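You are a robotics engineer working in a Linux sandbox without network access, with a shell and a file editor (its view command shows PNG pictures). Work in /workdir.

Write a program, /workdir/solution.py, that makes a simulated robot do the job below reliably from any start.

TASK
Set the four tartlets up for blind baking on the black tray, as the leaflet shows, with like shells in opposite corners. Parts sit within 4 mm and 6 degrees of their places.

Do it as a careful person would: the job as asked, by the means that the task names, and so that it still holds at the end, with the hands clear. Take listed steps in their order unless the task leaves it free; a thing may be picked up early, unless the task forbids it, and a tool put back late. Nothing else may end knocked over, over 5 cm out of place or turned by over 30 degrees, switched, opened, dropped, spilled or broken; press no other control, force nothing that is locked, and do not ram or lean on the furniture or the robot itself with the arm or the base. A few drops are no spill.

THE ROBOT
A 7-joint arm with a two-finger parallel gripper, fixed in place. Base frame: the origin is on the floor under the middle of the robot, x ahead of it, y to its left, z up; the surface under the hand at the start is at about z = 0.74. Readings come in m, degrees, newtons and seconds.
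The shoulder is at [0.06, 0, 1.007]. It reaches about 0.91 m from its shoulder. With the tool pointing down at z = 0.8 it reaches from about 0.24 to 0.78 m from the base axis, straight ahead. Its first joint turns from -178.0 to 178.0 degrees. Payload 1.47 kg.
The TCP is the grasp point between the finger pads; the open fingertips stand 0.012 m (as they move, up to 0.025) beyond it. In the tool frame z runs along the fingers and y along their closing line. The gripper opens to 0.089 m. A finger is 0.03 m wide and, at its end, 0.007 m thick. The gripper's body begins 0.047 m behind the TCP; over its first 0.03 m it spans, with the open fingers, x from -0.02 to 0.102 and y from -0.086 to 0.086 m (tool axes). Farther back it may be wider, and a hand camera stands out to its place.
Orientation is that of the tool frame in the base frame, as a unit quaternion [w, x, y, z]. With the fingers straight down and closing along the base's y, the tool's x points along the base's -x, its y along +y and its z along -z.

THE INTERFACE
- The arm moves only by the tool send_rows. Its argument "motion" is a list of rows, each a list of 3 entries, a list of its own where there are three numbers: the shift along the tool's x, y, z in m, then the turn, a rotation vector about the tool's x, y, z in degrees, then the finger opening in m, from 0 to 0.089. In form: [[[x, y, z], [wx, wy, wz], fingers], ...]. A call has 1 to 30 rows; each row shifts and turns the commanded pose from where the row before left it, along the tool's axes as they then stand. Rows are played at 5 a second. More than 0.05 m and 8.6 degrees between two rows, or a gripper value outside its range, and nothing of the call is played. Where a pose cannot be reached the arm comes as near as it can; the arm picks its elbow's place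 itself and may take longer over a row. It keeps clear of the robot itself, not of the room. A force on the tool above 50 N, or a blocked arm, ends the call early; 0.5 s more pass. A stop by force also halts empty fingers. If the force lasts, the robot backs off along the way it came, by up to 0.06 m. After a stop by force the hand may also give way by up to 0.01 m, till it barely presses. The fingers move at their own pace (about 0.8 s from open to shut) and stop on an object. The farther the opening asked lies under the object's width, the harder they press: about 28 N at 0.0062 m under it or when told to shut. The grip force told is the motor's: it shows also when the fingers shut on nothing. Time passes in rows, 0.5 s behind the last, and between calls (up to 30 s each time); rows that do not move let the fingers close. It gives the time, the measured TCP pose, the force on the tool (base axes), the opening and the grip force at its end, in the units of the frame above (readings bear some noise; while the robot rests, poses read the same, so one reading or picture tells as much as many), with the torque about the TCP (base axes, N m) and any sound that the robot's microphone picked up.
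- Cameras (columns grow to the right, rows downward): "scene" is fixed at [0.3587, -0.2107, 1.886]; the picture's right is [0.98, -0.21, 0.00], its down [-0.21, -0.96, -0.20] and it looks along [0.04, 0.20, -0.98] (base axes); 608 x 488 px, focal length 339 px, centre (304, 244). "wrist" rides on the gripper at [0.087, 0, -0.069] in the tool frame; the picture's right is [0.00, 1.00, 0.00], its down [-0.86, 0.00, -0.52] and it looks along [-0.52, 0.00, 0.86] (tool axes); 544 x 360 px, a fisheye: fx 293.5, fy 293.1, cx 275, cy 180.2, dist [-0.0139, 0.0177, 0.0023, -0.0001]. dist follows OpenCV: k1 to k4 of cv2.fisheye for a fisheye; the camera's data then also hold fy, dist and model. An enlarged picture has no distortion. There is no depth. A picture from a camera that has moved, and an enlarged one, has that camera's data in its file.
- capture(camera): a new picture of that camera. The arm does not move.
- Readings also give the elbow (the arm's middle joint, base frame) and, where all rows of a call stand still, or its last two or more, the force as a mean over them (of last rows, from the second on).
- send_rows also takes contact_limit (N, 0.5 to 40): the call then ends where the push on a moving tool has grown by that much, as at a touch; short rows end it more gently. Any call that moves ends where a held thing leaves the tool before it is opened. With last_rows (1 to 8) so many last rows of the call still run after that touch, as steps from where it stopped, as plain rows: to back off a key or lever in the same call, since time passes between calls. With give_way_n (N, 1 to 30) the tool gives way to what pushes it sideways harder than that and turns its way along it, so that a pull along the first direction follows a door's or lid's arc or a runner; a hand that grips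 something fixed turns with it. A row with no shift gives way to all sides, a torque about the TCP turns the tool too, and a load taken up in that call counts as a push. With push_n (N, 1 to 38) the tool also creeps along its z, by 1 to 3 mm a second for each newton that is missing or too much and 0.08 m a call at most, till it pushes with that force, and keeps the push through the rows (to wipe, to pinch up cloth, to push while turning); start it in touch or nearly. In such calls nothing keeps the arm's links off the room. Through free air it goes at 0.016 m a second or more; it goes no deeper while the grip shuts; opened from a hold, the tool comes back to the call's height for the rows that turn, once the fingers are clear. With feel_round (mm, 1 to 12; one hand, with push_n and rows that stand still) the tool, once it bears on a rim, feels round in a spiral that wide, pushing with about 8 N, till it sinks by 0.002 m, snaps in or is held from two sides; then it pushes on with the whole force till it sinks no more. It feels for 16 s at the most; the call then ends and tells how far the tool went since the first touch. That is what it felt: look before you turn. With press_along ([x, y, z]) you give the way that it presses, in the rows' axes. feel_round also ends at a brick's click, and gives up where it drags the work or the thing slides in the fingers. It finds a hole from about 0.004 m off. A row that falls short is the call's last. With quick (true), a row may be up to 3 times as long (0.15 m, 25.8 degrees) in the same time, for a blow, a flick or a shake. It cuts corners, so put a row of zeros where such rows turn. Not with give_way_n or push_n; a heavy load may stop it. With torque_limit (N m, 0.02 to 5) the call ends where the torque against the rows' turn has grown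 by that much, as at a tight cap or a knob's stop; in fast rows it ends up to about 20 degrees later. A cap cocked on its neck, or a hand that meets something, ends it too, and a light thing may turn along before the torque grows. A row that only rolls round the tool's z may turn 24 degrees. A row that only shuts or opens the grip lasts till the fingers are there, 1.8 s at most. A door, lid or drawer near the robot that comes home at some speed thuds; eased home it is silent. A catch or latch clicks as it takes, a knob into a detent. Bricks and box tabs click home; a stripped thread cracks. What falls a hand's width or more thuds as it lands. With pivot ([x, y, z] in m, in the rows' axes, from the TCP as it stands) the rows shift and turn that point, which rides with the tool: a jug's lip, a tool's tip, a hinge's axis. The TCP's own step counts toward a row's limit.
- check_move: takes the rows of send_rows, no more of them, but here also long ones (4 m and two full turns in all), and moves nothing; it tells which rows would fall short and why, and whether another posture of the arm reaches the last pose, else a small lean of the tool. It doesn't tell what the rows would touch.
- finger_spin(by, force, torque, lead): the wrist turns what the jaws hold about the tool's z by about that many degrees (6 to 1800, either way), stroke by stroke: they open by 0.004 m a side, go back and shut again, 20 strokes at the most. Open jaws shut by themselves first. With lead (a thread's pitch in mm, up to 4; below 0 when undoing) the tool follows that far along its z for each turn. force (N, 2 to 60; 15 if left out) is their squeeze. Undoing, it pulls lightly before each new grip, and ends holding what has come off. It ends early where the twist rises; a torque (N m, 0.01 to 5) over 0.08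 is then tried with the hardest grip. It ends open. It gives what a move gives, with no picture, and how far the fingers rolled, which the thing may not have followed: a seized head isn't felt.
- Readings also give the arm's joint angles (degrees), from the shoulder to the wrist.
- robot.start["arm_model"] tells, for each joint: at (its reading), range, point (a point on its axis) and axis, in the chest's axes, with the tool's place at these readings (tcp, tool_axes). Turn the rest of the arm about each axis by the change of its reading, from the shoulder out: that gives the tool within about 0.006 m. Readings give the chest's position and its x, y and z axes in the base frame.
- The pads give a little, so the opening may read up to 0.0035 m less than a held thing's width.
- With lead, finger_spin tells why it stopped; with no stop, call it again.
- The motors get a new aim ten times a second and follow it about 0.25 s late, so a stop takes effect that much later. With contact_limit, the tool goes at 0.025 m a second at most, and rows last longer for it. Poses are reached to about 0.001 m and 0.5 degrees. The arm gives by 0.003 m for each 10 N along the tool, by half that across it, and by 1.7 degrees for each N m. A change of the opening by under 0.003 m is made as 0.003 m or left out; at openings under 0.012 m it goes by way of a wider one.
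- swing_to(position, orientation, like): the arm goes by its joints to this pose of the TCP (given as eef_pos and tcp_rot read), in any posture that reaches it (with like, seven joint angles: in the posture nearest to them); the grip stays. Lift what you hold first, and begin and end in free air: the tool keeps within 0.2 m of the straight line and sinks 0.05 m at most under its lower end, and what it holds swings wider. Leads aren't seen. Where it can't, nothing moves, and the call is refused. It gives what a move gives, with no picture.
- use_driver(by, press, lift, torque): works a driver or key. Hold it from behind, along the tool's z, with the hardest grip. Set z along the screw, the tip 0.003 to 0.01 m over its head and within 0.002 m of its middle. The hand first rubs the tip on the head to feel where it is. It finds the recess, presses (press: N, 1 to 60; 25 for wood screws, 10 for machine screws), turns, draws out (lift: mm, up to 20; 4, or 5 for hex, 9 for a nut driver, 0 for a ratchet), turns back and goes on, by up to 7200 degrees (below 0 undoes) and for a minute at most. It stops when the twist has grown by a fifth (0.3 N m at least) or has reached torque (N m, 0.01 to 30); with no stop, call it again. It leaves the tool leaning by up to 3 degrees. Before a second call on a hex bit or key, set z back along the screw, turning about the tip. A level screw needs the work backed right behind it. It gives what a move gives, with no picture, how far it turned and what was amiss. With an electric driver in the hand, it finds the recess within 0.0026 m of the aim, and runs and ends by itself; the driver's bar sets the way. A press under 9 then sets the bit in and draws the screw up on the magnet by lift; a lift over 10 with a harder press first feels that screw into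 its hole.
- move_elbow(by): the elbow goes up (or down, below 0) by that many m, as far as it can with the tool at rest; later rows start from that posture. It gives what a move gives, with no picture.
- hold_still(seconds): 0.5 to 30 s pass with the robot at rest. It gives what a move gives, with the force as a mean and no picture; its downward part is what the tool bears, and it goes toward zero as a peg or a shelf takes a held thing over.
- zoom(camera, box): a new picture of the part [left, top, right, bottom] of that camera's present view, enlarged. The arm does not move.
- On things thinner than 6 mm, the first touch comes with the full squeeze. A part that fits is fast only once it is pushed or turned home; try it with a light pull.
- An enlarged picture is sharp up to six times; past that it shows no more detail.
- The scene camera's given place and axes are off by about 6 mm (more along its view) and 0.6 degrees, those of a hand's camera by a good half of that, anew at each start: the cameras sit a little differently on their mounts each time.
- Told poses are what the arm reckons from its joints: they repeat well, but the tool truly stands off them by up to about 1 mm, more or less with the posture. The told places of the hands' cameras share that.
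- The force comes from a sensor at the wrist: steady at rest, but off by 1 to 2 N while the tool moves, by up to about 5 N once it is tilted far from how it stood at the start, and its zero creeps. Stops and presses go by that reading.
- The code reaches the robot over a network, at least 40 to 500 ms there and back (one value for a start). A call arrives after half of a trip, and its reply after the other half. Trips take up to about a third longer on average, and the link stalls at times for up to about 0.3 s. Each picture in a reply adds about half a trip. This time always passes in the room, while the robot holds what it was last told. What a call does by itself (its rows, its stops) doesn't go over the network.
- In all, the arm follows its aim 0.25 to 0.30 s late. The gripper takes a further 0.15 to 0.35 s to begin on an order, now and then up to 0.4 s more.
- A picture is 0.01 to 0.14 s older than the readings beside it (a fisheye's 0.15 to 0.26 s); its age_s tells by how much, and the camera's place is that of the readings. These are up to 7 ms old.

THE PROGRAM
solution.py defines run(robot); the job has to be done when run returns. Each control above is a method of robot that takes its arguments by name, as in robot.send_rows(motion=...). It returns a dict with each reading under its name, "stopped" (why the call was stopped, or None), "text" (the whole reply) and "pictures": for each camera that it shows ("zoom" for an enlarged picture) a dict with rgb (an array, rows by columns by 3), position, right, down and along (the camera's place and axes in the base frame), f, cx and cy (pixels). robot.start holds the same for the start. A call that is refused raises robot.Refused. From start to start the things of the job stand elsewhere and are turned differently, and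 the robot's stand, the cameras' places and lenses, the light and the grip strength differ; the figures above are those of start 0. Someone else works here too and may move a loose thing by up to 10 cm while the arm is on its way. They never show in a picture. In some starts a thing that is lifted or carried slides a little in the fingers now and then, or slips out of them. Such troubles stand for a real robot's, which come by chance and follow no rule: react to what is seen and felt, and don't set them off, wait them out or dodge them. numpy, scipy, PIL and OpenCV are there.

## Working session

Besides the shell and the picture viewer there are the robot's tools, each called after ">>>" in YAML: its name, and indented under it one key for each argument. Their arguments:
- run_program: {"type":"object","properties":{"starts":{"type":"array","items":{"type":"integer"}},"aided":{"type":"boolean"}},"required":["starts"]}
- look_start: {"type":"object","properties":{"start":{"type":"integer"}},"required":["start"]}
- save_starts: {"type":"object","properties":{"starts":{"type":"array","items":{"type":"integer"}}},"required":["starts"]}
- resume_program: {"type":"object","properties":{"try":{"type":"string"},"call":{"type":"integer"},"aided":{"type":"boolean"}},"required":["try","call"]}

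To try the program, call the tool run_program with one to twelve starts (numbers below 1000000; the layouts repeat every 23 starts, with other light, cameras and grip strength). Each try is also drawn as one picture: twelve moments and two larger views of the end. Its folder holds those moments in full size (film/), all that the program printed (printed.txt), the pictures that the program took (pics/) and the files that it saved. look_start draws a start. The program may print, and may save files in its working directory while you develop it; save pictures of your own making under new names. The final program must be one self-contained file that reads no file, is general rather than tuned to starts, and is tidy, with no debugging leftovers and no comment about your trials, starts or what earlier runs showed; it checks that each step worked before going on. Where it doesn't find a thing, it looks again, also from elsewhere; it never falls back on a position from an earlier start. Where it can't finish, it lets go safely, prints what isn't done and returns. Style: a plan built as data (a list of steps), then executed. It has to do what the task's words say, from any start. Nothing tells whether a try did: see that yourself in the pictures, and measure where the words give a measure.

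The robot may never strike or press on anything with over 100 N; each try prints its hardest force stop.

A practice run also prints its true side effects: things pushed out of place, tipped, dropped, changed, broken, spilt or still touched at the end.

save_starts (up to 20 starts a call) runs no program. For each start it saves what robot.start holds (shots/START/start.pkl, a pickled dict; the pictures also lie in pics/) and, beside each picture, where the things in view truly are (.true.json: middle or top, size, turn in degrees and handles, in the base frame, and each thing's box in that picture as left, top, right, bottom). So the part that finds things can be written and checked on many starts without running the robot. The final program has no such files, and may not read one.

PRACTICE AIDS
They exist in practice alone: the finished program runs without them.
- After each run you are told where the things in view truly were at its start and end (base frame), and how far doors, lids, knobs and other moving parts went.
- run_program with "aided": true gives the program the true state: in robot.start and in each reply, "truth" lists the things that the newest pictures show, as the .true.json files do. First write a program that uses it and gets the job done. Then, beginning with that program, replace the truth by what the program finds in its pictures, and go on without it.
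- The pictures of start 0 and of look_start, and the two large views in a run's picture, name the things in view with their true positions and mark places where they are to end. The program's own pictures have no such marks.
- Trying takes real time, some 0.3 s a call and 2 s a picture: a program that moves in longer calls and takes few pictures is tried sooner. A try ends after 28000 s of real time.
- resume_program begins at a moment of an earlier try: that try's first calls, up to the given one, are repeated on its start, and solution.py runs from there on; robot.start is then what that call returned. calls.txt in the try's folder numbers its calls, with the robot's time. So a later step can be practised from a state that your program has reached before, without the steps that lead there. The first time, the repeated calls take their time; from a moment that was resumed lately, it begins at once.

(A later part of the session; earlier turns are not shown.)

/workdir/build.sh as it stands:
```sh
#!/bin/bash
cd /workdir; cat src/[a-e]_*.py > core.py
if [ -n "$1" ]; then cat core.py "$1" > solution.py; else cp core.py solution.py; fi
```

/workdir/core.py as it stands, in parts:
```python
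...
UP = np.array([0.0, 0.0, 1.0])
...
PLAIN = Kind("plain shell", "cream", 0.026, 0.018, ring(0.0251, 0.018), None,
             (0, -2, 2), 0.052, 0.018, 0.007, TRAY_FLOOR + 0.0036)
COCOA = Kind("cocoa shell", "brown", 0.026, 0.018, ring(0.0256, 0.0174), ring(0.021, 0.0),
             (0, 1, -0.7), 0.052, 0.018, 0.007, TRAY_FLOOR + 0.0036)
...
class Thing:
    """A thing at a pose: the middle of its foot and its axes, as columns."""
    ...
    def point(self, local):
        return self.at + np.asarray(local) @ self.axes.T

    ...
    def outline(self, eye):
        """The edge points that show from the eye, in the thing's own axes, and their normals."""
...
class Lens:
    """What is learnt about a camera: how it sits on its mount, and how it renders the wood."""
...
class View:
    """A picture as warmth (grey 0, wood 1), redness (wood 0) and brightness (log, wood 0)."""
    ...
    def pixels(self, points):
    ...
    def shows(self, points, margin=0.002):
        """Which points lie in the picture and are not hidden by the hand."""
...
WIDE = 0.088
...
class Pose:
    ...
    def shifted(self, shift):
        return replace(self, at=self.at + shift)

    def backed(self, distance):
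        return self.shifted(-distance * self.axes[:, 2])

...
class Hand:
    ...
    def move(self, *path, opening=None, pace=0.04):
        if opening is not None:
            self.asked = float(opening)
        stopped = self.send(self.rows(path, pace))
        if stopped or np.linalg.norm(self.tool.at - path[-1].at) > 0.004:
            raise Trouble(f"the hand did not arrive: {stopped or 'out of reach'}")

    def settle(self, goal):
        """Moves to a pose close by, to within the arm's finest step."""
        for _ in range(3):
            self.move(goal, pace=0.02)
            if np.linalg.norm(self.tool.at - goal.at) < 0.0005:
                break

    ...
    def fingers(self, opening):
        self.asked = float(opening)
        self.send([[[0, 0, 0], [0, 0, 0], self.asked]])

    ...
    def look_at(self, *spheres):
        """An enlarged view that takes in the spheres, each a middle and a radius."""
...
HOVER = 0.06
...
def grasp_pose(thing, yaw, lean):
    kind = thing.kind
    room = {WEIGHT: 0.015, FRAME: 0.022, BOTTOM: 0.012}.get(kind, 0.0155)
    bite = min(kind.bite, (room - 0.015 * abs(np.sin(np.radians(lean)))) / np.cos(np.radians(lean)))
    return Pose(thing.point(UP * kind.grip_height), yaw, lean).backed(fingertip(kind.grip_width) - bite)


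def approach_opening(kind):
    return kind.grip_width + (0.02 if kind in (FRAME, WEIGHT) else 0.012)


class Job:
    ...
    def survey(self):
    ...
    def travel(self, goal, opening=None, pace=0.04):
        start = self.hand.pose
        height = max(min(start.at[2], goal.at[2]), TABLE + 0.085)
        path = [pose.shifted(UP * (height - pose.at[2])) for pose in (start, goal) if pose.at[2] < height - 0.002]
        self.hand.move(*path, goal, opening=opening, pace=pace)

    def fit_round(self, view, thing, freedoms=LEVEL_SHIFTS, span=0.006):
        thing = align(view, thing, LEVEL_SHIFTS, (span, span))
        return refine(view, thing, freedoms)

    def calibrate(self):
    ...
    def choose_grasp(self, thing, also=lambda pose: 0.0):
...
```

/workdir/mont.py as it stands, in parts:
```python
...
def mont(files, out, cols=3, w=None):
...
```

```bash
cd /workdir && sed -n 60,92p runs/007_start1/trace.txt | cut -c1-200; echo ...; sed -n 314,430p runs/007_start1/trace.txt | grep -v "zoom\|# view" | cut -c1-150
```

```text
   # view 13
   # fit 13 frame 3 [0.6197 0.3679 0.74  ] yaw 145.6 tilt 0.0 q 0.85
36 move send_rows 4 {} t78.2 p[0.6195, 0.3678, 0.811] F[-0.1, -0.2, 0.3] o0.0416 g0.0 q[17, 52, 25, 69, -22, 63, -18]  
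37 feel send_rows 11 {'contact_limit': 4.0} t81.3 p[0.6197, 0.3682, 0.7835] F[-0.1, 0.0, -0.1] o0.0416 g0.1 q[17, 54, 25, 69, -23, 60, -18]  
38 fingers send_rows 1 {} t83.6 p[0.6199, 0.3681, 0.7838] F[-0.5, -0.2, 0.0] o0.0217 g19.5 q[17, 54, 25, 69, -23, 60, -18]  
39 move send_rows 4 {} t85.3 p[0.6195, 0.3683, 0.8132] F[0.0, -0.3, -2.1] o0.0217 g19.1 q[17, 52, 25, 69, -22, 63, -18]  
40 move send_rows 15 {} t89.2 p[0.5718, 0.0807, 0.8379] F[-0.2, 0.1, -1.8] o0.0217 g19.4 q[-8, 19, 18, 115, -8, 46, 6]  
41 capture
   # view 14
   # fit 14 frame 6 [0.5711 0.0807 0.7945] yaw 90.9 tilt 0.1 q 1.00
42 move send_rows 4 {} t91.4 p[0.5723, 0.082, 0.8068] F[0.0, 0.0, -2.1] o0.0217 g20.1 q[-7, 22, 17, 116, -9, 42, 8]  
43 move send_rows 2 {} t92.6 p[0.5733, 0.0817, 0.8065] F[-0.1, 0.0, -2.1] o0.0217 g19.6 q[-7, 22, 16, 116, -10, 41, 8]  
44 move send_rows 2 {} t93.9 p[0.5723, 0.082, 0.8057] F[-0.1, 0.4, -2.0] o0.0217 g18.9 q[-7, 23, 17, 116, -9, 41, 8]  
45 feel send_rows 9 {'contact_limit': 4.0} t96.2 p[0.5726, 0.0822, 0.7918] F[0.0, 0.3, -1.9] o0.0217 g19.6 q[-6, 24, 16, 116, -10, 39, 8] stopped in row 7: the force on the tool changed by as much as 
   # touch True [0.1313 0.4804 5.432 ]
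46 fingers send_rows 1 {} t98.0 p[0.5728, 0.0822, 0.7919] F[0.0, 0.1, 0.3] o0.0395 g0.1 q[-6, 24, 16, 116, -10, 40, 8]  
47 move send_rows 5 {} t99.9 p[0.5717, 0.0817, 0.9117] F[-0.3, -0.1, -0.3] o0.0395 g0.1 q[-8, 12, 18, 111, -4, 56, 5]  
48 fingers send_rows 1 {} t101.6 p[0.5718, 0.0817, 0.9115] F[-0.2, 0.0, -0.5] o0.0875 g0.0 q[-8, 12, 18, 111, -4, 56, 5]  
49 capture
   # view 15
   # fit 15 frame 6 [0.5743 0.0819 0.7487] yaw 90.2 tilt 1.8 q 0.70
   # grasp tin 0.0 0 0.0324
50 move send_rows 7 {} t104.5 p[0.4194, 0.1112, 0.8322] F[-0.1, 0.0, 0.0] o0.0696 g0.1 q[-4, -4, 22, 146, 3, 37, -2]  
51 zoom
   # view 16
   # fit 16 tin 2 [0.4189 0.1108 0.74  ] yaw 0.0 tilt 0.0 q 0.76
52 move send_rows 5 {} t106.9 p[0.4182, 0.1115, 0.7847] F[0.0, 0.0, 0.2] o0.0696 g0.1 q[-5, 3, 22, 148, -2, 28, 1]  
53 feel send_rows 6 {'contact_limit': 4.0} t109.0 p[0.4194, 0.1111, 0.7717] F[-0.2, -0.1, 0.2] o0.0696 g0.1 q[-4, 6, 21, 148, -5, 26, 4]  
54 zoom
   # view 17
   # fit 17 tin 2 [0.4186 0.1107 0.74  ] yaw 0.0 tilt 0.0 q 0.75
55 fingers send_rows 1 {} t111.2 p[0.4196, 0.1112, 0.772] F[-1.0, -0.1, 2.5] o0.0577 g19.4 q[-4, 6, 21, 148, -5, 26, 4]  
56 move send_rows 4 {} t112.9 p[0.4195, 0.1104, 0.8013] F[-0.1, 0.3, -0.2] o0.0577 g20.2 q[-5, 0, 22, 148, 0, 31, 0]  
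...
   # grasp cocoa shell 0.0 0 0.0441
183 move send_rows 12 {} t328.8 p[0.5199, -0.1901, 0.835] F[0.2, 0.2, -0.4] o0.064 g0.0 q[-22, 15, 0, 120, 0, 43, 0]  
   # fit 48 cocoa shell 2 [ 0.5207 -0.1888  0.74  ] yaw 0.0 tilt 0.0 q 1.00
185 move send_rows 5 {} t331.2 p[0.5203, -0.1887, 0.7856] F[0.4, 0.1, 0.0] o0.064 g0.1 q[-22, 21, 0, 122, 0, 36, 0]  
186 feel send_rows 5 {'contact_limit': 4.0} t333.1 p[0.5204, -0.1886, 0.7733] F[0.3, -0.2, -0.1] o0.064 g0.1 q[-22, 22, 0, 122, 0, 34, 0]  
   # fit 49 cocoa shell 2 [ 0.5203 -0.1887  0.74  ] yaw 0.0 tilt 0.0 q 1.00
188 fingers send_rows 1 {} t336.0 p[0.5203, -0.1886, 0.7736] F[0.3, 0.1, 0.1] o0.0493 g10.5 q[-22, 22, 0, 122, 0, 35, 0]  
189 move send_rows 4 {} t337.7 p[0.5203, -0.1888, 0.8035] F[0.2, -0.1, -0.3] o0.0493 g10.3 q[-22, 19, 0, 121, 0, 39, 0]  
190 move send_rows 16 {} t341.7 p[0.5105, 0.1282, 0.8437] F[0.3, -0.1, -0.3] o0.0493 g9.7 q[0, 10, 16, 126, -4, 43, 3]  
   # fit 50 cocoa shell 5 [0.5078 0.1269 0.8072] yaw 38.3 tilt 4.8 q 0.82
   # held [-2.8828  0.4662 36.4682] [ 0.5399  0.2523 33.5976]
   # fit 50 tin 2 [0.5381 0.1348 0.743 ] yaw 0.0 tilt 0.0 q 1.00
192 move send_rows 4 {} t343.9 p[0.538, 0.135, 0.8103] F[0.3, -0.1, -0.6] o0.0493 g10.4 q[0, 16, 15, 126, -7, 33, 5]  
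193 feel send_rows 11 {'contact_limit': 3} t346.6 p[0.5375, 0.1352, 0.7861] F[0.1, 0.2, 0.2] o0.0493 g9.3 q[0, 19, 16, 126, -11, 30, 8] stopped in row
   # touch True [-0.5891 -0.0512  2.9181]
194 move send_rows 2 {} t348.0 p[0.5382, 0.1348, 0.7871] F[0.2, -0.2, -0.7] o0.0486 g9.8 q[0, 19, 16, 126, -11, 30, 7]  
195 fingers send_rows 1 {} t349.5 p[0.5383, 0.1348, 0.7871] F[0.2, -0.1, -0.4] o0.0581 g0.1 q[0, 19, 16, 126, -11, 30, 7]  
196 move send_rows 4 {} t351.2 p[0.5241, 0.1315, 0.844] F[0.2, 0.2, -0.3] o0.0581 g0.1 q[-2, 12, 18, 123, -5, 44, 3]  
   # fit 51 cocoa shell 5 [0.5398 0.1347 0.7496] yaw -0.1 tilt 4.1 q 0.98
   # fit 51 cocoa shell 2 [0.5402 0.1351 0.7466] yaw 0.0 tilt 0.0 q 0.72
   # grasp plain shell 0.0 0 0.0408
198 move send_rows 7 {} t354.0 p[0.3948, 0.0076, 0.8336] F[0.5, 0.0, -0.2] o0.064 g0.0 q[-9, -12, 11, 154, 4, 37, -2]  
   # fit 52 plain shell 2 [0.3965 0.0082 0.74  ] yaw 0.0 tilt 0.0 q 0.97
200 move send_rows 5 {} t356.4 p[0.3964, 0.0089, 0.7864] F[0.1, -0.2, -0.4] o0.064 g0.0 q[-10, -3, 12, 156, 1, 27, 0]  
201 feel send_rows 6 {'contact_limit': 4.0} t358.5 p[0.3969, 0.0078, 0.7733] F[0.2, 0.2, -0.4] o0.064 g0.2 q[-10, 0, 12, 156, 1, 24, 0]  
   # fit 53 plain shell 2 [0.3963 0.0081 0.74  ] yaw 0.0 tilt 0.0 q 0.88
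203 fingers send_rows 1 {} t360.8 p[0.3969, 0.008, 0.774] F[0.1, 0.1, 0.4] o0.0483 g9.9 q[-10, 0, 12, 156, 1, 24, 0]  
204 move send_rows 4 {} t362.4 p[0.3962, 0.0082, 0.8031] F[0.2, 0.0, -0.4] o0.0479 g9.8 q[-10, -6, 12, 156, 2, 30, -1]  
205 move send_rows 8 {} t364.9 p[0.511, 0.0292, 0.8439] F[0.1, -0.1, -0.5] o0.0479 g9.1 q[-8, 7, 12, 130, -2, 42, 2]  
   # fit 54 plain shell 5 [0.5025 0.028  0.8035] yaw 2.3 tilt 6.9 q 0.89
   # held [-8.3743  0.7444 40.4385] [-0.3663  0.0892 34.0003]
   # fit 54 tin 2 [0.5376 0.0299 0.743 ] yaw 0.0 tilt 0.0 q 1.00
207 move send_rows 4 {} t367.1 p[0.5413, 0.0306, 0.8146] F[0.1, -0.2, -0.8] o0.0479 g9.4 q[-8, 12, 11, 131, -5, 29, 4]  
208 feel send_rows 11 {'contact_limit': 3} t369.9 p[0.5407, 0.0308, 0.7898] F[0.1, -0.1, -0.6] o0.0479 g8.4 q[-7, 16, 10, 132, -6, 25, 5] stopped in r
   # touch True [-0.5432 -0.096   2.0664]
209 move send_rows 2 {} t371.2 p[0.5415, 0.0303, 0.7914] F[0.0, -0.1, -0.5] o0.0479 g9.1 q[-7, 16, 11, 131, -6, 26, 4]  
210 fingers send_rows 1 {} t372.7 p[0.5413, 0.0304, 0.7912] F[0.1, 0.0, -0.1] o0.0581 g0.0 q[-7, 16, 11, 131, -6, 26, 4]  
211 move send_rows 5 {} t374.6 p[0.5257, 0.0302, 0.845] F[0.1, -0.1, -0.3] o0.0581 g0.0 q[-8, 9, 12, 127, -2, 43, 2]  
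   # fit 55 plain shell 5 [0.5388 0.0308 0.7464] yaw 0.0 tilt 2.3 q 0.75
   # fit 55 plain shell 2 [0.5393 0.0307 0.7466] yaw 0.0 tilt 0.0 q 0.71
   # grasp cocoa shell 0.0 0 0.0293
213 move send_rows 13 {} t378.6 p[0.4947, -0.3153, 0.8332] F[0.2, -0.1, -0.4] o0.064 g0.1 q[-29, 22, -7, 111, 3, 46, -2]  
   # fit 56 cocoa shell 2 [ 0.4958 -0.3148  0.74  ] yaw 0.0 tilt 0.0 q 1.00
215 move send_rows 5 {} t381.0 p[0.4954, -0.3145, 0.7866] F[-0.2, 0.2, -0.2] o0.064 g0.0 q[-29, 27, -6, 112, 4, 40, -3]  
216 feel send_rows 6 {'contact_limit': 4.0} t383.1 p[0.4955, -0.3147, 0.7734] F[0.2, -0.2, -0.4] o0.064 g0.1 q[-29, 28, -6, 112, 5, 38, -3]  
   # fit 57 cocoa shell 2 [ 0.4954 -0.3145  0.74  ] yaw 0.0 tilt 0.0 q 1.00
218 fingers send_rows 1 {} t385.8 p[0.496, -0.3151, 0.7741] F[-0.2, 0.5, 2.1] o0.0497 g10.5 q[-29, 29, -6, 112, 4, 39, -3]  
219 move send_rows 4 {} t387.5 p[0.4954, -0.3147, 0.8031] F[0.0, 0.2, -0.4] o0.0493 g10.4 q[-29, 25, -7, 111, 4, 43, -2]  
220 move send_rows 18 {} t391.9 p[0.5923, 0.0303, 0.8444] F[-0.1, -0.4, -0.3] o0.0493 g10.1 q[-4, 20, 8, 111, -3, 47, 2]  
   # fit 58 cocoa shell 5 [0.5904 0.0298 0.8097] yaw 39.3 tilt 0.7 q 0.91
   # held [-2.0068  0.4209 34.6964] [-0.1704 -0.1805 34.1013]
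   # fit 58 tin 2 [0.6207 0.0304 0.743 ] yaw 0.0 tilt 0.0 q 1.00
222 move send_rows 5 {} t394.4 p[0.6222, 0.0298, 0.8081] F[-0.1, -0.1, -0.1] o0.0493 g10.0 q[-5, 28, 9, 105, -6, 45, 5]  
223 move send_rows 2 {} t395.7 p[0.6228, 0.0307, 0.808] F[-0.1, -0.1, -0.2] o0.0493 g10.2 q[-5, 29, 9, 105, -6, 45, 3]  
224 move send_rows 2 {} t396.9 p[0.6217, 0.0315, 0.8081] F[0.2, -0.1, -0.4] o0.0493 g9.9 q[-5, 28, 9, 106, -6, 44, 4]  
225 feel send_rows 11 {'contact_limit': 3} t399.6 p[0.6222, 0.0305, 0.7857] F[-0.4, -0.3, 0.3] o0.0493 g9.6 q[-5, 31, 9, 106, -6, 41, 5] stopped in ro
   # touch True [-0.1094 -0.3818  4.3828]
226 move send_rows 2 {} t401.8 p[0.622, 0.0308, 0.7869] F[0.0, -0.3, -0.3] o0.0473 g4.4 q[-5, 31, 9, 106, -6, 42, 5]  
227 fingers send_rows 1 {} t403.3 p[0.622, 0.0308, 0.7869] F[-0.1, -0.2, -0.1] o0.0577 g0.1 q[-5, 31, 9, 106, -6, 42, 5]  
228 move send_rows 4 {} t404.9 p[0.6082, 0.0297, 0.844] F[0.2, 0.0, -0.1] o0.0577 g0.0 q[-5, 23, 9, 107, -5, 50, 3]  
   # fit 59 cocoa shell 5 [0.623  0.0303 0.7498] yaw -0.0 tilt 2.4 q 0.93
   # fit 59 cocoa shell 2 [0.6211 0.0305 0.7466] yaw 0.0 tilt 0.0 q 0.63
   # grasp plain shell 0.0 0 0.038
230 move send_rows 11 {} t408.6 p[0.6357, -0.2529, 0.8339] F[0.1, 0.2, -0.1] o0.0637 g0.2 q[-22, 38, -1, 84, 0, 56, 0]  
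   # fit 60 plain shell 2 [ 0.6331 -0.2513  0.74  ] yaw 0.0 tilt 0.0 q 0.98
232 move send_rows 5 {} t411.0 p[0.6331, -0.2506, 0.7863] F[0.1, -0.2, -0.3] o0.0637 g0.1 q[-22, 42, -1, 87, 1, 50, 0]  
233 feel send_rows 6 {'contact_limit': 4.0} t413.1 p[0.633, -0.251, 0.7736] F[-0.1, -0.1, 0.0] o0.0637 g0.1 q[-22, 43, -1, 87, 1, 49, 0]  
   # fit 61 plain shell 2 [ 0.6332 -0.2514  0.74  ] yaw 0.0 tilt 0.0 q 0.91
235 fingers send_rows 1 {} t415.8 p[0.6336, -0.2512, 0.7742] F[-0.1, 0.1, 2.2] o0.0497 g11.5 q[-22, 43, -1, 87, 1, 49, 0]  
236 move send_rows 4 {} t417.4 p[0.6327, -0.251, 0.8035] F[0.1, 0.2, -0.6] o0.0497 g10.8 q[-22, 40, -1, 86, 0, 52, 0]  
237 move send_rows 19 {} t422.1 p[0.5963, 0.1279, 0.846] F[-0.2, 0.0, -0.3] o0.0497 g10.2 q[2, 23, 12, 107, -6, 49, 4]  
   # fit 62 plain shell 5 [0.594  0.1269 0.81  ] yaw 36.9 tilt 2.5 q 0.85
   # held [-2.5416  0.6903 36.0071] [-0.4527  0.1334 34.2004]
   # fit 62 tin 2 [0.6208 0.1341 0.743 ] yaw 0.0 tilt 0.0 q 1.00
239 move send_rows 4 {} t424.4 p[0.6209, 0.1347, 0.8097] F[0.0, -0.4, -0.3] o0.0497 g11.4 q[3, 30, 11, 104, -8, 43, 5]  
240 move send_rows 2 {} t425.6 p[0.6213, 0.1356, 0.8098] F[0.1, 0.1, -0.3] o0.0497 g11.1 q[3, 30, 11, 104, -8, 43, 5]  
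241 move send_rows 2 {} t426.9 p[0.6219, 0.1352, 0.8095] F[0.0, 0.0, 0.0] o0.0497 g11.0 q[3, 30, 11, 104, -8, 43, 5]  
242 feel send_rows 11 {'contact_limit': 3} t429.6 p[0.6218, 0.135, 0.7862] F[-0.2, -0.5, 1.3] o0.0483 g17.4 q[2, 32, 12, 104, -10, 40, 6] stopped in r
   # touch True [ 3.1400e-01 -1.5000e-03  3.5137e+00]
243 move send_rows 2 {} t431.4 p[0.6213, 0.1345, 0.7873] F[0.0, -0.3, -0.5] o0.0473 g5.6 q[2, 32, 12, 105, -10, 40, 7]  
244 fingers send_rows 1 {} t433.0 p[0.6212, 0.1345, 0.7872] F[0.2, -0.2, -0.3] o0.0577 g0.0 q[2, 32, 12, 105, -10, 40, 7]  
245 move send_rows 4 {} t434.6 p[0.6099, 0.132, 0.8442] F[-0.3, -0.3, -0.1] o0.0577 g0.0 q[1, 26, 13, 103, -7, 51, 4]  
   # fit 63 plain shell 5 [0.6151 0.1329 0.739 ] yaw -0.2 tilt 11.9 q 0.98
   # fit 63 plain shell 2 [0.6215 0.1352 0.7466] yaw 0.0 tilt 0.0 q 0.70
   # grasp pie weight 0.0 0 0.0448
```

```bash
cd /workdir && cat > show.py <<'EOF'
import sys, pickle, cv2, numpy as np
import core as C
from mont import mont
def load(run):
    return pickle.load(open(f'runs/{run}/views.pkl','rb'))
def view_of(e):
    p = dict(e['picture']); p['rgb'] = cv2.imdecode(p['rgb'], 1)
    lens = C.Lens.__new__(C.Lens); lens.wood = e['wood']; lens.mount = e['mount'].copy()
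    tool = e['tool'] and C.Thing(None, *e['tool'])
    return C.View(p, lens, tool, e['opening'])
def draw(e, fits=True, scale=1, extra=()):
    v = view_of(e); img = np.ascontiguousarray(v.picture['rgb'][..., ::-1])
    img = cv2.resize(img, None, fx=scale, fy=scale, interpolation=cv2.INTER_CUBIC)
    things = [C.Thing(getattr(C, f[0]), f[1], f[2]) for f in e['fits']] if fits else []
    for t, col in zip(things + list(extra), [(0,0,255),(0,255,0),(255,0,0),(255,0,255),(0,255,255)]*9):
        pts = t.point(t.outline(v.eye)[0])
        for (x, y), s in zip((v.pixels(pts) + .5) * scale, v.shows(pts)):
            if s: cv2.circle(img, (int(x), int(y)), 1, col, -1)
    return img
if __name__ == '__main__':
    run, cols, w = sys.argv[1], int(sys.argv[2]), int(sys.argv[3]); L = load(run); files = []
    for a in sys.argv[4:]:
        n = int(a.rstrip('n')); img = draw(L[n], not a.endswith('n'), 2 if w > 600 else 1)
        cv2.imwrite(f'/tmp/v{a}.png', img); files.append(f'/tmp/v{a}.png')
    mont(files, '/tmp/m.png', cols, w)
EOF
cat mont.py; python show.py 007_start1 2 760 14 15 15n 19n
```

```text
import sys, cv2, numpy as np
def mont(files, out, cols=3, w=None):
    ims=[cv2.imread(f) if isinstance(f,str) else f for f in files]
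    if w: ims=[cv2.resize(i,(w,int(i.shape[0]*w/i.shape[1])),interpolation=cv2.INTER_AREA) for i in ims]
    H=max(i.shape[0] for i in ims); W=max(i.shape[1] for i in ims)
    rows=(len(ims)+cols-1)//cols
    M=np.zeros((rows*H,cols*W,3),np.uint8)
    for k,i in enumerate(ims):
        M[k//cols*H:k//cols*H+i.shape[0],k%cols*W:k%cols*W+i.shape[1]]=i
    cv2.imwrite(out,M)
if __name__=='__main__':
    mont(sys.argv[4:],sys.argv[1],int(sys.argv[2]),int(sys.argv[3]) or None)
```

View /tmp/m.png

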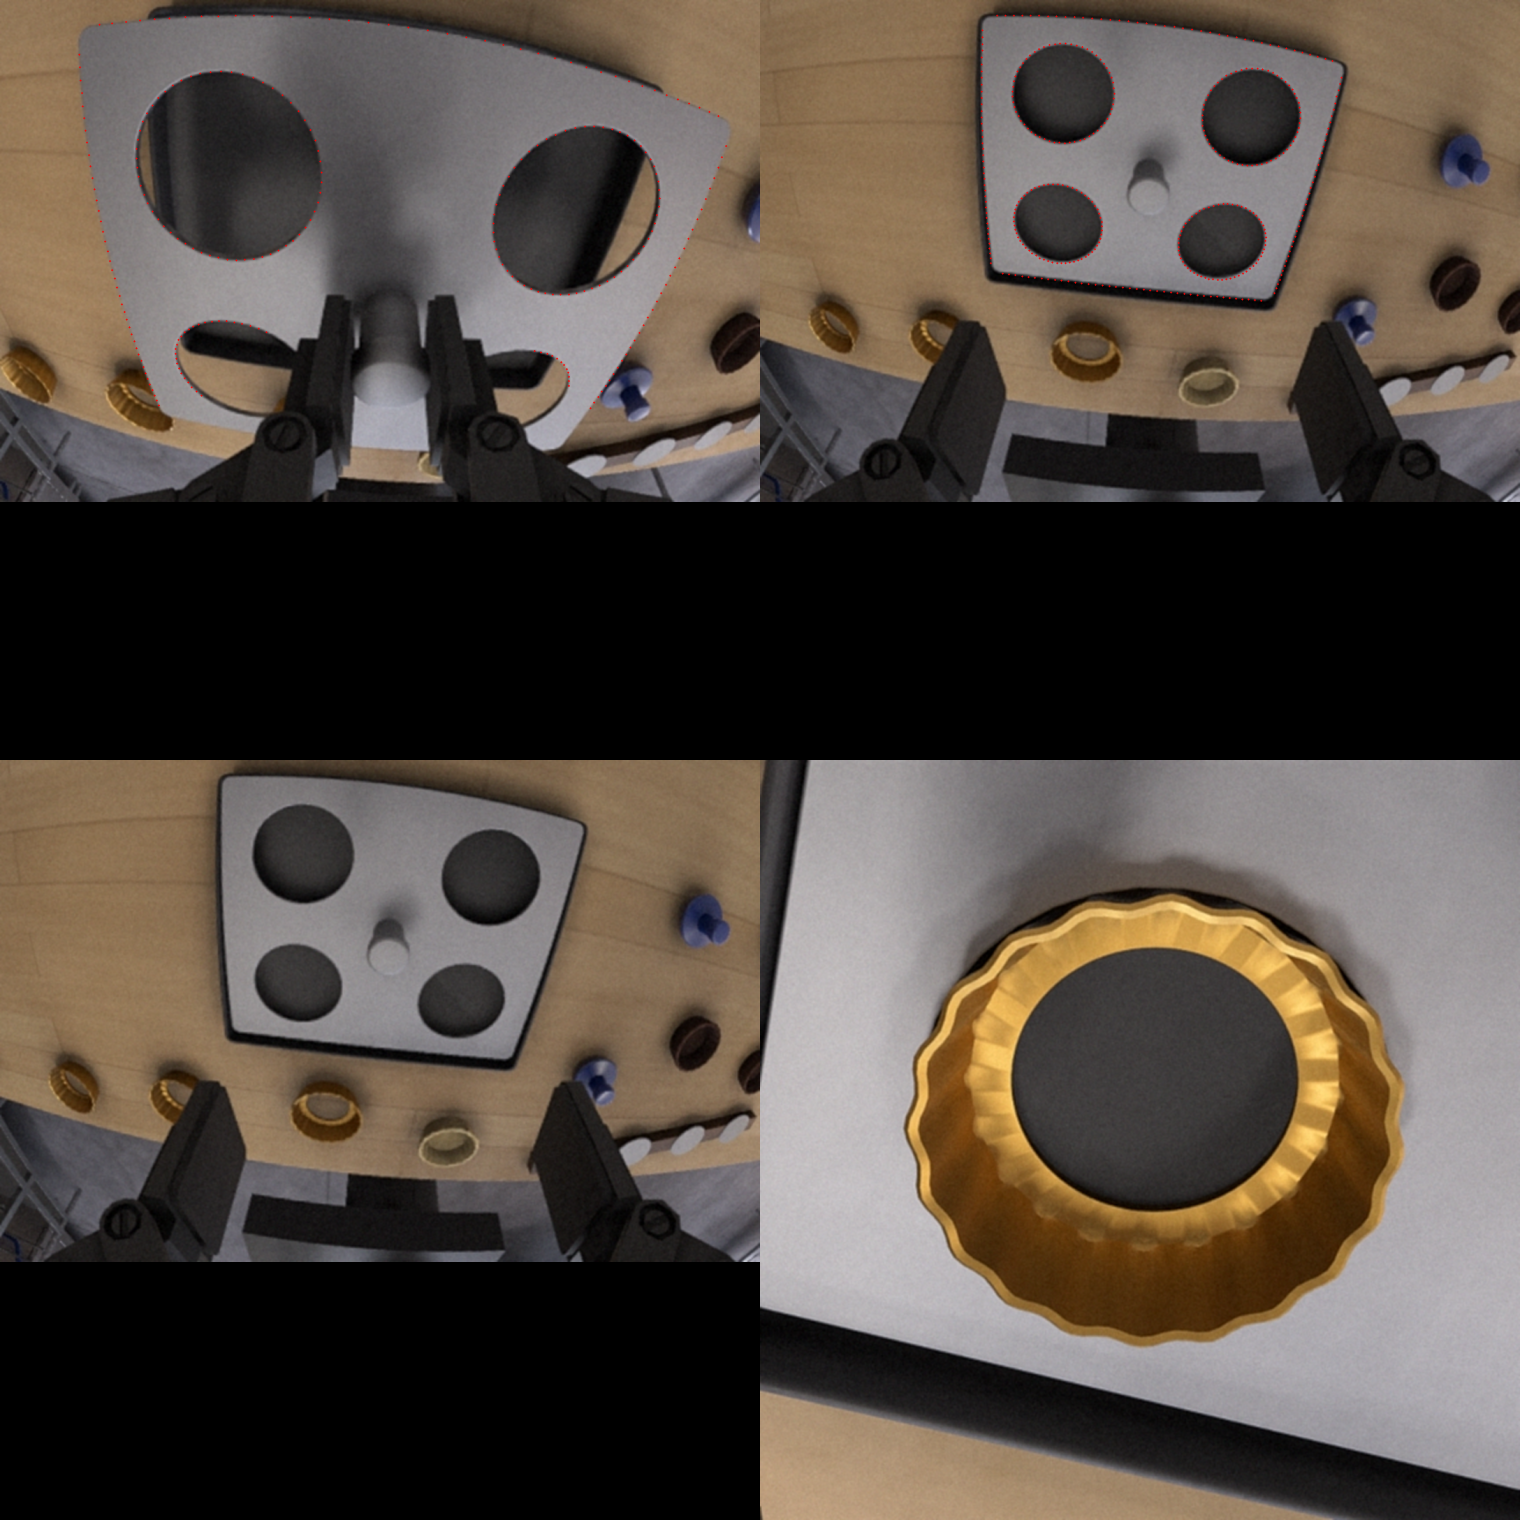

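```bash
cd /workdir && cat > tr.py <<'EOF'
import sys, pickle
L=pickle.load(open(f'runs/{sys.argv[1]}/views.pkl','rb')); keys=sys.argv[2].split(',')
for n in map(int,sys.argv[3:]):
    t=L[n]['truth']; t=t['things'] if isinstance(t,dict) and 'things' in t else t
    print(n, L[n]['call'], [(x['name'][-12:],x['centre'],x['yaw'],x['tilt'],x['foot_top_z']) for x in t if any(k in x['name'] for k in keys)])
EOF
python tr.py 007_start1 tray,frame 12 13 14 15 16 18 19 23 27 31 47 63 79
```

```text
12 33 [('baking tray', [0.571, 0.082, 0.749], -90.0, 0, [0.74, 0.758]), ('tin frame', [0.62, 0.368, 0.76], 146.0, 0, [0.74, 0.78])]
13 35 [('baking tray', [0.571, 0.082, 0.749], -90.0, 0, [0.74, 0.758]), ('tin frame', [0.62, 0.368, 0.76], 146.0, 0, [0.74, 0.78])]
14 41 [('baking tray', [0.571, 0.082, 0.749], -90.0, 0, [0.74, 0.758]), ('tin frame', [0.572, 0.081, 0.814], 91.0, 0, [0.794, 0.835])]
15 49 [('baking tray', [0.571, 0.082, 0.749], -90.0, 0, [0.74, 0.758]), ('tin frame', [0.573, 0.082, 0.768], 90.0, 3, [0.744, 0.792])]
16 51 [('baking tray', [0.571, 0.082, 0.749], -90.0, 0, [0.74, 0.758]), ('tin frame', [0.573, 0.082, 0.768], 90.0, 3, [0.744, 0.792])]
18 58 [('baking tray', [0.571, 0.082, 0.749], -90.0, 0, [0.74, 0.758]), ('tin frame', [0.573, 0.082, 0.768], 90.0, 3, [0.744, 0.792])]
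19 65 [('baking tray', [0.571, 0.082, 0.749], -90.0, 0, [0.74, 0.758]), ('tin frame', [0.575, 0.083, 0.768], 90.0, 3, [0.744, 0.792])]
23 81 [('baking tray', [0.571, 0.082, 0.749], -90.0, 0, [0.74, 0.758]), ('tin frame', [0.576, 0.082, 0.768], 90.0, 3, [0.744, 0.792])]
27 98 [('baking tray', [0.571, 0.082, 0.749], -90.0, 0, [0.74, 0.758]), ('tin frame', [0.578, 0.082, 0.768], 90.0, 3, [0.744, 0.792])]
31 115 [('baking tray', [0.571, 0.082, 0.749], -90.0, 0, [0.74, 0.758]), ('tin frame', [0.579, 0.082, 0.768], 90.0, 3, [0.744, 0.792])]
47 182 [('baking tray', [0.571, 0.082, 0.749], -90.0, 0, [0.74, 0.758]), ('tin frame', [0.579, 0.082, 0.768], 90.0, 3, [0.744, 0.792])]
63 246 [('baking tray', [0.571, 0.082, 0.749], -90.0, 0, [0.74, 0.758]), ('tin frame', [0.58, 0.083, 0.768], 90.0, 3, [0.744, 0.792])]
79 312 [('baking tray', [0.571, 0.082, 0.749], -90.0, 0, [0.74, 0.758]), ('tin frame', [0.58, 0.083, 0.768], 90.0, 3, [0.744, 0.792])]
```

```bash
cd /workdir && cat > fe.py <<'EOF'
import sys, pickle, numpy as np, core as C
L=pickle.load(open(f'runs/{sys.argv[1]}/views.pkl','rb')); key=sys.argv[2] if len(sys.argv)>2 else ''
NAMES={'TIN':'fluted','BOTTOM':'loose','PLAIN':'plain','COCOA':'cocoa','WEIGHT':'weight','FRAME':'frame','TRAY':'tray'}
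for n,e in enumerate(L):
    t=e['truth']
    if t is None: continue
    t=t['things'] if isinstance(t,dict) else t
    for k,at,axes,dof,q,who in e['fits']:
        if k not in NAMES or key not in k: continue
        c=at+axes[:,2]*getattr(C,k).height/2
        cand=[x for x in t if NAMES[k] in x['name']]
        if not cand: continue
        x=min(cand,key=lambda x:np.linalg.norm(c-x['centre'])); d=(c-x['centre'])*1000
        if np.linalg.norm(d)>30: continue
        print(n,k,dof,'true',x['centre'],'tilt',x['tilt'],'err',np.round(d,1),'tilt %.1f q %.2f'%(C.Thing(None,at,axes).tilt,q))
EOF
python fe.py 007_start1 COCOA; python fe.py 007_start1 PLAIN;  python fe.py 007_start1 WEIGHT; python show.py 007_start1 3 500 50 54 62 55 59n 63n
```

```text
48 COCOA 2 true [0.521, -0.188, 0.749] tilt 0 err [-0.3 -0.8  0. ] tilt 0.0 q 1.00
49 COCOA 2 true [0.521, -0.188, 0.749] tilt 0 err [-0.7 -0.7  0. ] tilt 0.0 q 1.00
50 COCOA 5 true [0.511, 0.128, 0.819] tilt 0 err [-2.5 -1.1 -2.8] tilt 4.8 q 0.82
51 COCOA 5 true [0.539, 0.135, 0.757] tilt 0 err [1.3 0.  1.5] tilt 4.1 q 0.98
51 COCOA 2 true [0.539, 0.135, 0.757] tilt 0 err [ 1.2  0.1 -1.4] tilt 0.0 q 0.72
56 COCOA 2 true [0.496, -0.314, 0.749] tilt 0 err [-0.2 -0.8  0. ] tilt 0.0 q 1.00
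57 COCOA 2 true [0.496, -0.314, 0.749] tilt 0 err [-0.6 -0.5  0. ] tilt 0.0 q 1.00
58 COCOA 5 true [0.592, 0.03, 0.819] tilt 0 err [-1.5 -0.1 -0.3] tilt 0.7 q 0.91
59 COCOA 5 true [0.622, 0.031, 0.757] tilt 1 err [ 1.3 -0.5  1.8] tilt 2.4 q 0.93
59 COCOA 2 true [0.622, 0.031, 0.757] tilt 1 err [-0.9 -0.5 -1.4] tilt 0.0 q 0.63
66 COCOA 2 true [0.539, 0.135, 0.757] tilt 0 err [ 1.1 -0.1 -1.4] tilt 0.0 q 0.61
74 COCOA 2 true [0.622, 0.031, 0.757] tilt 1 err [ 0.4 -0.7 -1.4] tilt 0.0 q 0.57
52 PLAIN 2 true [0.397, 0.008, 0.749] tilt 0 err [-0.5  0.2  0. ] tilt 0.0 q 0.97
53 PLAIN 2 true [0.397, 0.008, 0.749] tilt 0 err [-0.7  0.1  0. ] tilt 0.0 q 0.88
54 PLAIN 5 true [0.511, 0.029, 0.819] tilt 1 err [-7.4 -0.9 -6.6] tilt 6.9 q 0.89
55 PLAIN 5 true [0.544, 0.031, 0.763] tilt 20 err [-4.9 -0.3 -7.6] tilt 2.3 q 0.75
55 PLAIN 2 true [0.544, 0.031, 0.763] tilt 20 err [-4.7 -0.3 -7.4] tilt 0.0 q 0.71
60 PLAIN 2 true [0.633, -0.251, 0.749] tilt 0 err [ 0.1 -0.3  0. ] tilt 0.0 q 0.98
61 PLAIN 2 true [0.633, -0.251, 0.749] tilt 0 err [ 0.2 -0.4  0. ] tilt 0.0 q 0.91
62 PLAIN 5 true [0.596, 0.128, 0.821] tilt 0 err [-1.6 -1.  -2. ] tilt 2.5 q 0.85
63 PLAIN 5 true [0.622, 0.135, 0.757] tilt 2 err [-5.1 -1.8 -9.2] tilt 11.9 q 0.98
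63 PLAIN 2 true [0.622, 0.135, 0.757] tilt 2 err [-0.5  0.2 -1.4] tilt 0.0 q 0.70
70 PLAIN 2 true [0.544, 0.031, 0.763] tilt 20 err [-2.3 -0.2 -7.4] tilt 0.0 q 0.74
78 PLAIN 2 true [0.622, 0.135, 0.757] tilt 2 err [-0.5 -1.6 -1.4] tilt 0.0 q 0.69
64 WEIGHT 2 true [0.477, -0.098, 0.757] tilt 0 err [-0.1  0.   0. ] tilt 0.0 q 0.90
65 WEIGHT 2 true [0.477, -0.098, 0.757] tilt 0 err [-0.3  0.3  0. ] tilt 0.0 q 0.82
66 WEIGHT 5 true [0.517, 0.128, 0.827] tilt 0 err [-4.9 -1.6 -3.2] tilt 1.3 q 0.67
67 WEIGHT 5 true [0.54, 0.135, 0.773] tilt 26 err [ 1.8 -0.3 -3.5] tilt 3.9 q 0.65
68 WEIGHT 2 true [0.621, -0.135, 0.757] tilt 0 err [-0.1 -0.8  0. ] tilt 0.0 q 0.88
69 WEIGHT 2 true [0.621, -0.135, 0.757] tilt 0 err [-0.5 -0.4  0. ] tilt 0.0 q 0.80
70 WEIGHT 5 true [0.514, 0.03, 0.828] tilt 0 err [-1.2 -0.3 -2.3] tilt 3.0 q 0.86
71 WEIGHT 5 true [0.539, 0.03, 0.768] tilt 0 err [ 5.6  1.1 -1.1] tilt 6.3 q 0.45
```

View /tmp/m.png

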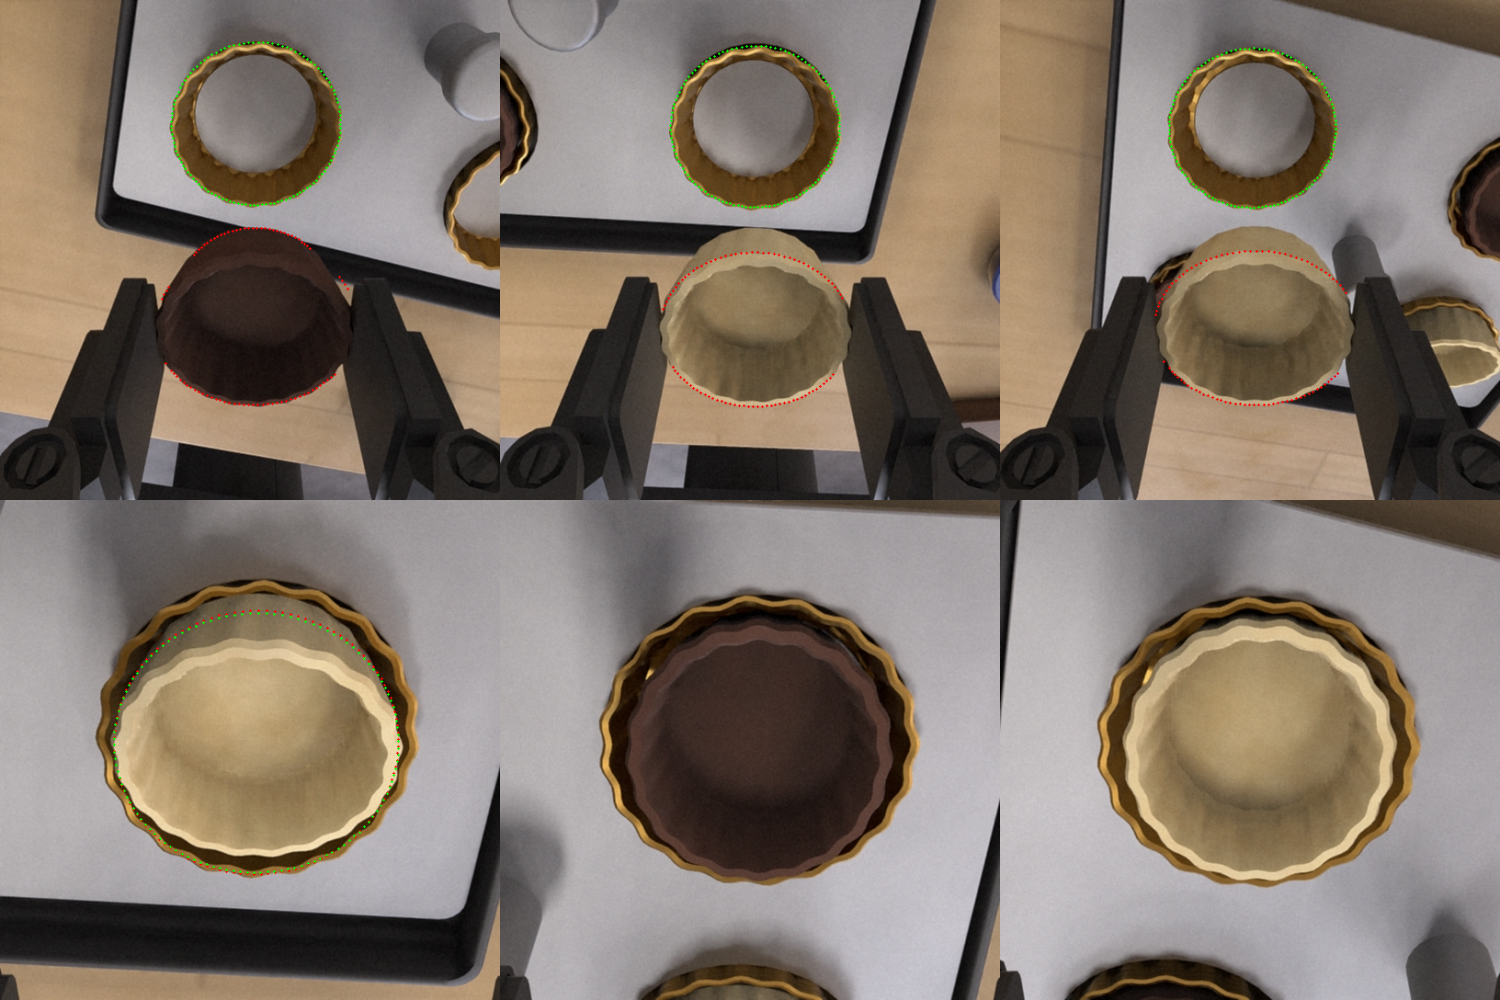

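```bash
cd /workdir
cat > exp1.py <<'EOF'

def run(robot):
    job = Job(robot); job.survey(); job.calibrate(); hand = job.hand
    hand.fingers(0.0); print('shut', hand.reading['gripper_force']); hand.fingers(WIDE)
    shells = [t for t in job.loose if t.kind in (PLAIN, COCOA)]
    for thing, asked in zip(sorted(shells, key=lambda t: t.at[0]), (0.048, 0.046, 0.043, 0.039)):
        kind = thing.kind
        grasp = job.choose_grasp(thing)
        job.travel(grasp.backed(HOVER), approach_opening(kind))
        found, q = job.fit_round(hand.look_at((thing.at + UP * 0.01, 0.05)), thing)
        grasp = grasp_pose(found, grasp.yaw, grasp.lean).backed(0.002)
        hand.move(grasp.backed(0.012), pace=0.02); hand.settle(grasp)
        hand.fingers(asked); a = (hand.opening, hand.reading['gripper_force'])
        hand.move(grasp.shifted(UP * 0.05), pace=0.015); b = (hand.opening, hand.reading['gripper_force'])
        hand.look_at((found.at + UP * 0.06, 0.04))
        hand.move(grasp.shifted(UP * 0.002), pace=0.01); hand.fingers(0.06)
        hand.move(grasp.shifted(UP * 0.06))
        print(kind.name, np.round(found.at[:2], 2), 'asked', asked, a, b)
EOF
./build.sh; cat core.py exp1.py dev.py > solution.py
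```

```text
(no output)
```

>>> run_program:
  starts: [0,24,26]
  aided: true

```text
start 0: the program ran to its end; ended at 123 s after 76 calls; force stops 0; side effects: tartlet shell0 broken; tartlet shell1 broken; picture: runs/008_start0/film.png
truly, at the start (base frame, m): baking tray middle [0.599, 0.057, 0.749], turned -86.0 degrees; tin frame middle [0.664, 0.392, 0.76], turned -160.0 degrees; fluted tin middle [0.427, 0.19, 0.749], turned -101.0 degrees; fluted tin middle [0.452, 0.306, 0.749], turned -19.0 degrees; fluted tin middle [0.46, 0.526, 0.749], turned -111.0 degrees; fluted tin middle [0.427, 0.093, 0.749], turned -97.0 degrees; loose bottom middle [0.456, -0.043, 0.755], turned -89.0 degrees; loose bottom middle [0.457, -0.119, 0.755], turned -89.0 degrees; loose bottom middle [0.457, -0.195, 0.755], turned -89.0 degrees; loose bottom middle [0.458, -0.271, 0.755], turned -89.0 degrees; plain tartlet shell middle [0.594, -0.157, 0.749], turned -87.0 degrees; cocoa tartlet shell middle [0.559, -0.34, 0.749], turned -88.0 degrees; cocoa tartlet shell middle [0.555, -0.456, 0.749], turned -133.0 degrees; plain tartlet shell middle [0.45, -0.369, 0.749], turned 80.0 degrees; pie weight middle [0.746, -0.06, 0.757], turned -103.0 degrees; pie weight middle [0.535, -0.252, 0.757], turned -86.0 degrees
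truly, at the end (base frame, m): baking tray middle [0.599, 0.057, 0.749], turned -86.0 degrees; tin frame middle [0.664, 0.392, 0.76], turned -160.0 degrees; fluted tin middle [0.427, 0.19, 0.749], turned -101.0 degrees; fluted tin middle [0.452, 0.306, 0.749], turned -19.0 degrees; fluted tin middle [0.46, 0.526, 0.749], turned -111.0 degrees; fluted tin middle [0.427, 0.093, 0.749], turned -97.0 degrees; loose bottom middle [0.456, -0.043, 0.755], turned -89.0 degrees; loose bottom middle [0.457, -0.119, 0.755], turned -89.0 degrees; loose bottom middle [0.457, -0.195, 0.755], turned -89.0 degrees; loose bottom middle [0.458, -0.271, 0.755], turned -89.0 degrees; plain tartlet shell middle [0.594, -0.157, 0.749], turned -87.0 degrees; cocoa tartlet shell middle [0.559, -0.34, 0.749], turned -89.0 degrees; cocoa tartlet shell middle [0.554, -0.457, 0.749], turned -133.0 degrees; plain tartlet shell middle [0.417, -0.459, 0.749], turned 86.0 degrees; pie weight middle [0.746, -0.06, 0.757], turned -103.0 degrees; pie weight middle [0.535, -0.252, 0.757], turned -86.0 degrees
shut 22.3
plain shell [ 0.45 -0.37] asked 0.048 (0.0476, 0.0) (0.0476, 0.1)
cocoa shell [ 0.55 -0.46] asked 0.046 (0.0484, 9.1) (0.0484, 8.1)
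cocoa shell [ 0.56 -0.34] asked 0.043 (0.046, 10.4) (0.046, 10.2)
plain shell [ 0.59 -0.16] asked 0.039 (0.0448, 13.7) (0.0424, 11.0)

start 24: the program ran to its end; ended at 140 s after 77 calls; force stops 0; side effects: tartlet shell3 broken; picture: runs/008_start24/film.png
truly, at the start (base frame, m): baking tray middle [0.571, 0.082, 0.749], turned -90.0 degrees; tin frame middle [0.62, 0.368, 0.76], turned 146.0 degrees; fluted tin middle [0.394, 0.364, 0.749], turned 133.0 degrees; fluted tin middle [0.409, 0.237, 0.749], turned -50.0 degrees; fluted tin middle [0.405, 0.525, 0.749], turned 142.0 degrees; fluted tin middle [0.419, 0.111, 0.749], turned 150.0 degrees; loose bottom middle [0.373, -0.115, 0.755], turned -79.0 degrees; loose bottom middle [0.388, -0.19, 0.755], turned -79.0 degrees; loose bottom middle [0.402, -0.265, 0.755], turned -79.0 degrees; loose bottom middle [0.416, -0.339, 0.755], turned -79.0 degrees; plain tartlet shell middle [0.397, 0.008, 0.749], turned 143.0 degrees; cocoa tartlet shell middle [0.521, -0.188, 0.749], turned 171.0 degrees; cocoa tartlet shell middle [0.496, -0.314, 0.749], turned -99.0 degrees; plain tartlet shell middle [0.633, -0.251, 0.749], turned 85.0 degrees; pie weight middle [0.477, -0.098, 0.757], turned 78.0 degrees; pie weight middle [0.621, -0.135, 0.757], turned 35.0 degrees
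truly, at the end (base frame, m): baking tray middle [0.571, 0.082, 0.749], turned -90.0 degrees; tin frame middle [0.62, 0.368, 0.76], turned 146.0 degrees; fluted tin middle [0.394, 0.364, 0.749], turned 133.0 degrees; fluted tin middle [0.409, 0.237, 0.749], turned -50.0 degrees; fluted tin middle [0.405, 0.525, 0.749], turned 142.0 degrees; fluted tin middle [0.419, 0.111, 0.749], turned 150.0 degrees; loose bottom middle [0.373, -0.115, 0.755], turned -79.0 degrees; loose bottom middle [0.388, -0.19, 0.755], turned -79.0 degrees; loose bottom middle [0.402, -0.265, 0.755], turned -79.0 degrees; loose bottom middle [0.416, -0.339, 0.755], turned -79.0 degrees; plain tartlet shell middle [0.397, 0.008, 0.749], turned 147.0 degrees; cocoa tartlet shell middle [0.52, -0.189, 0.749], turned 170.0 degrees; cocoa tartlet shell middle [0.496, -0.315, 0.749], turned -98.0 degrees; plain tartlet shell middle [0.633, -0.252, 0.749], turned 83.0 degrees; pie weight middle [0.477, -0.098, 0.757], turned 78.0 degrees; pie weight middle [0.621, -0.135, 0.757], turned 35.0 degrees
shut 23.0
plain shell [0.4  0.01] asked 0.048 (0.0507, 6.8) (0.0503, 6.5)
cocoa shell [ 0.5  -0.31] asked 0.046 (0.05, 9.0) (0.05, 9.6)
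cocoa shell [ 0.52 -0.19] asked 0.043 (0.0477, 12.1) (0.0477, 11.6)
plain shell [ 0.63 -0.25] asked 0.039 (0.0451, 15.3) (0.0448, 14.3)

start 26: the program ran to its end; ended at 138 s after 75 calls; force stops 0; side effects: tartlet shell1 broken; tartlet shell3 broken; picture: runs/008_start26/film.png
truly, at the start (base frame, m): baking tray middle [0.602, 0.243, 0.749], turned 89.0 degrees; tin frame middle [0.597, 0.492, 0.76], turned -79.0 degrees; fluted tin middle [0.426, 0.511, 0.749], turned 132.0 degrees; fluted tin middle [0.391, 0.264, 0.749], turned -111.0 degrees; fluted tin middle [0.427, 0.647, 0.749], turned -33.0 degrees; fluted tin middle [0.433, 0.398, 0.749], turned 90.0 degrees; loose bottom middle [0.398, 0.16, 0.755], turned -94.0 degrees; loose bottom middle [0.393, 0.085, 0.755], turned -94.0 degrees; loose bottom middle [0.388, 0.009, 0.755], turned -94.0 degrees; loose bottom middle [0.382, -0.067, 0.755], turned -94.0 degrees; plain tartlet shell middle [0.461, -0.016, 0.749], turned -15.0 degrees; cocoa tartlet shell middle [0.579, -0.083, 0.749], turned 96.0 degrees; cocoa tartlet shell middle [0.396, -0.209, 0.749], turned 4.0 degrees; plain tartlet shell middle [0.703, -0.09, 0.749], turned 63.0 degrees; pie weight middle [0.473, 0.146, 0.757], turned 0.0 degrees; pie weight middle [0.631, 0.022, 0.757], turned 5.0 degrees
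truly, at the end (base frame, m): baking tray middle [0.602, 0.243, 0.749], turned 89.0 degrees; tin frame middle [0.597, 0.492, 0.76], turned -79.0 degrees; fluted tin middle [0.426, 0.511, 0.749], turned 132.0 degrees; fluted tin middle [0.391, 0.264, 0.749], turned -111.0 degrees; fluted tin middle [0.427, 0.647, 0.749], turned -33.0 degrees; fluted tin middle [0.433, 0.398, 0.749], turned 90.0 degrees; loose bottom middle [0.398, 0.16, 0.755], turned -94.0 degrees; loose bottom middle [0.393, 0.085, 0.755], turned -94.0 degrees; loose bottom middle [0.388, 0.009, 0.755], turned -94.0 degrees; loose bottom middle [0.382, -0.067, 0.755], turned -94.0 degrees; plain tartlet shell middle [0.486, -0.085, 0.749], turned -12.0 degrees; cocoa tartlet shell middle [0.578, -0.084, 0.749], turned 96.0 degrees; cocoa tartlet shell middle [0.397, -0.21, 0.749], turned 3.0 degrees; plain tartlet shell middle [0.703, -0.09, 0.749], turned 64.0 degrees; pie weight middle [0.473, 0.146, 0.757], turned 0.0 degrees; pie weight middle [0.631, 0.022, 0.757], turned 5.0 degrees
shut 22.6
cocoa shell [ 0.4  -0.21] asked 0.048 (0.0505, 6.5) (0.0505, 6.2)
plain shell [ 0.46 -0.02] asked 0.046 (0.0459, 0.0) (0.0459, 0.1)
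cocoa shell [ 0.58 -0.08] asked 0.043 (0.0471, 9.1) (0.0468, 9.5)
plain shell [ 0.7  -0.09] asked 0.039 (0.045, 15.1) (0.0443, 15.1)
```

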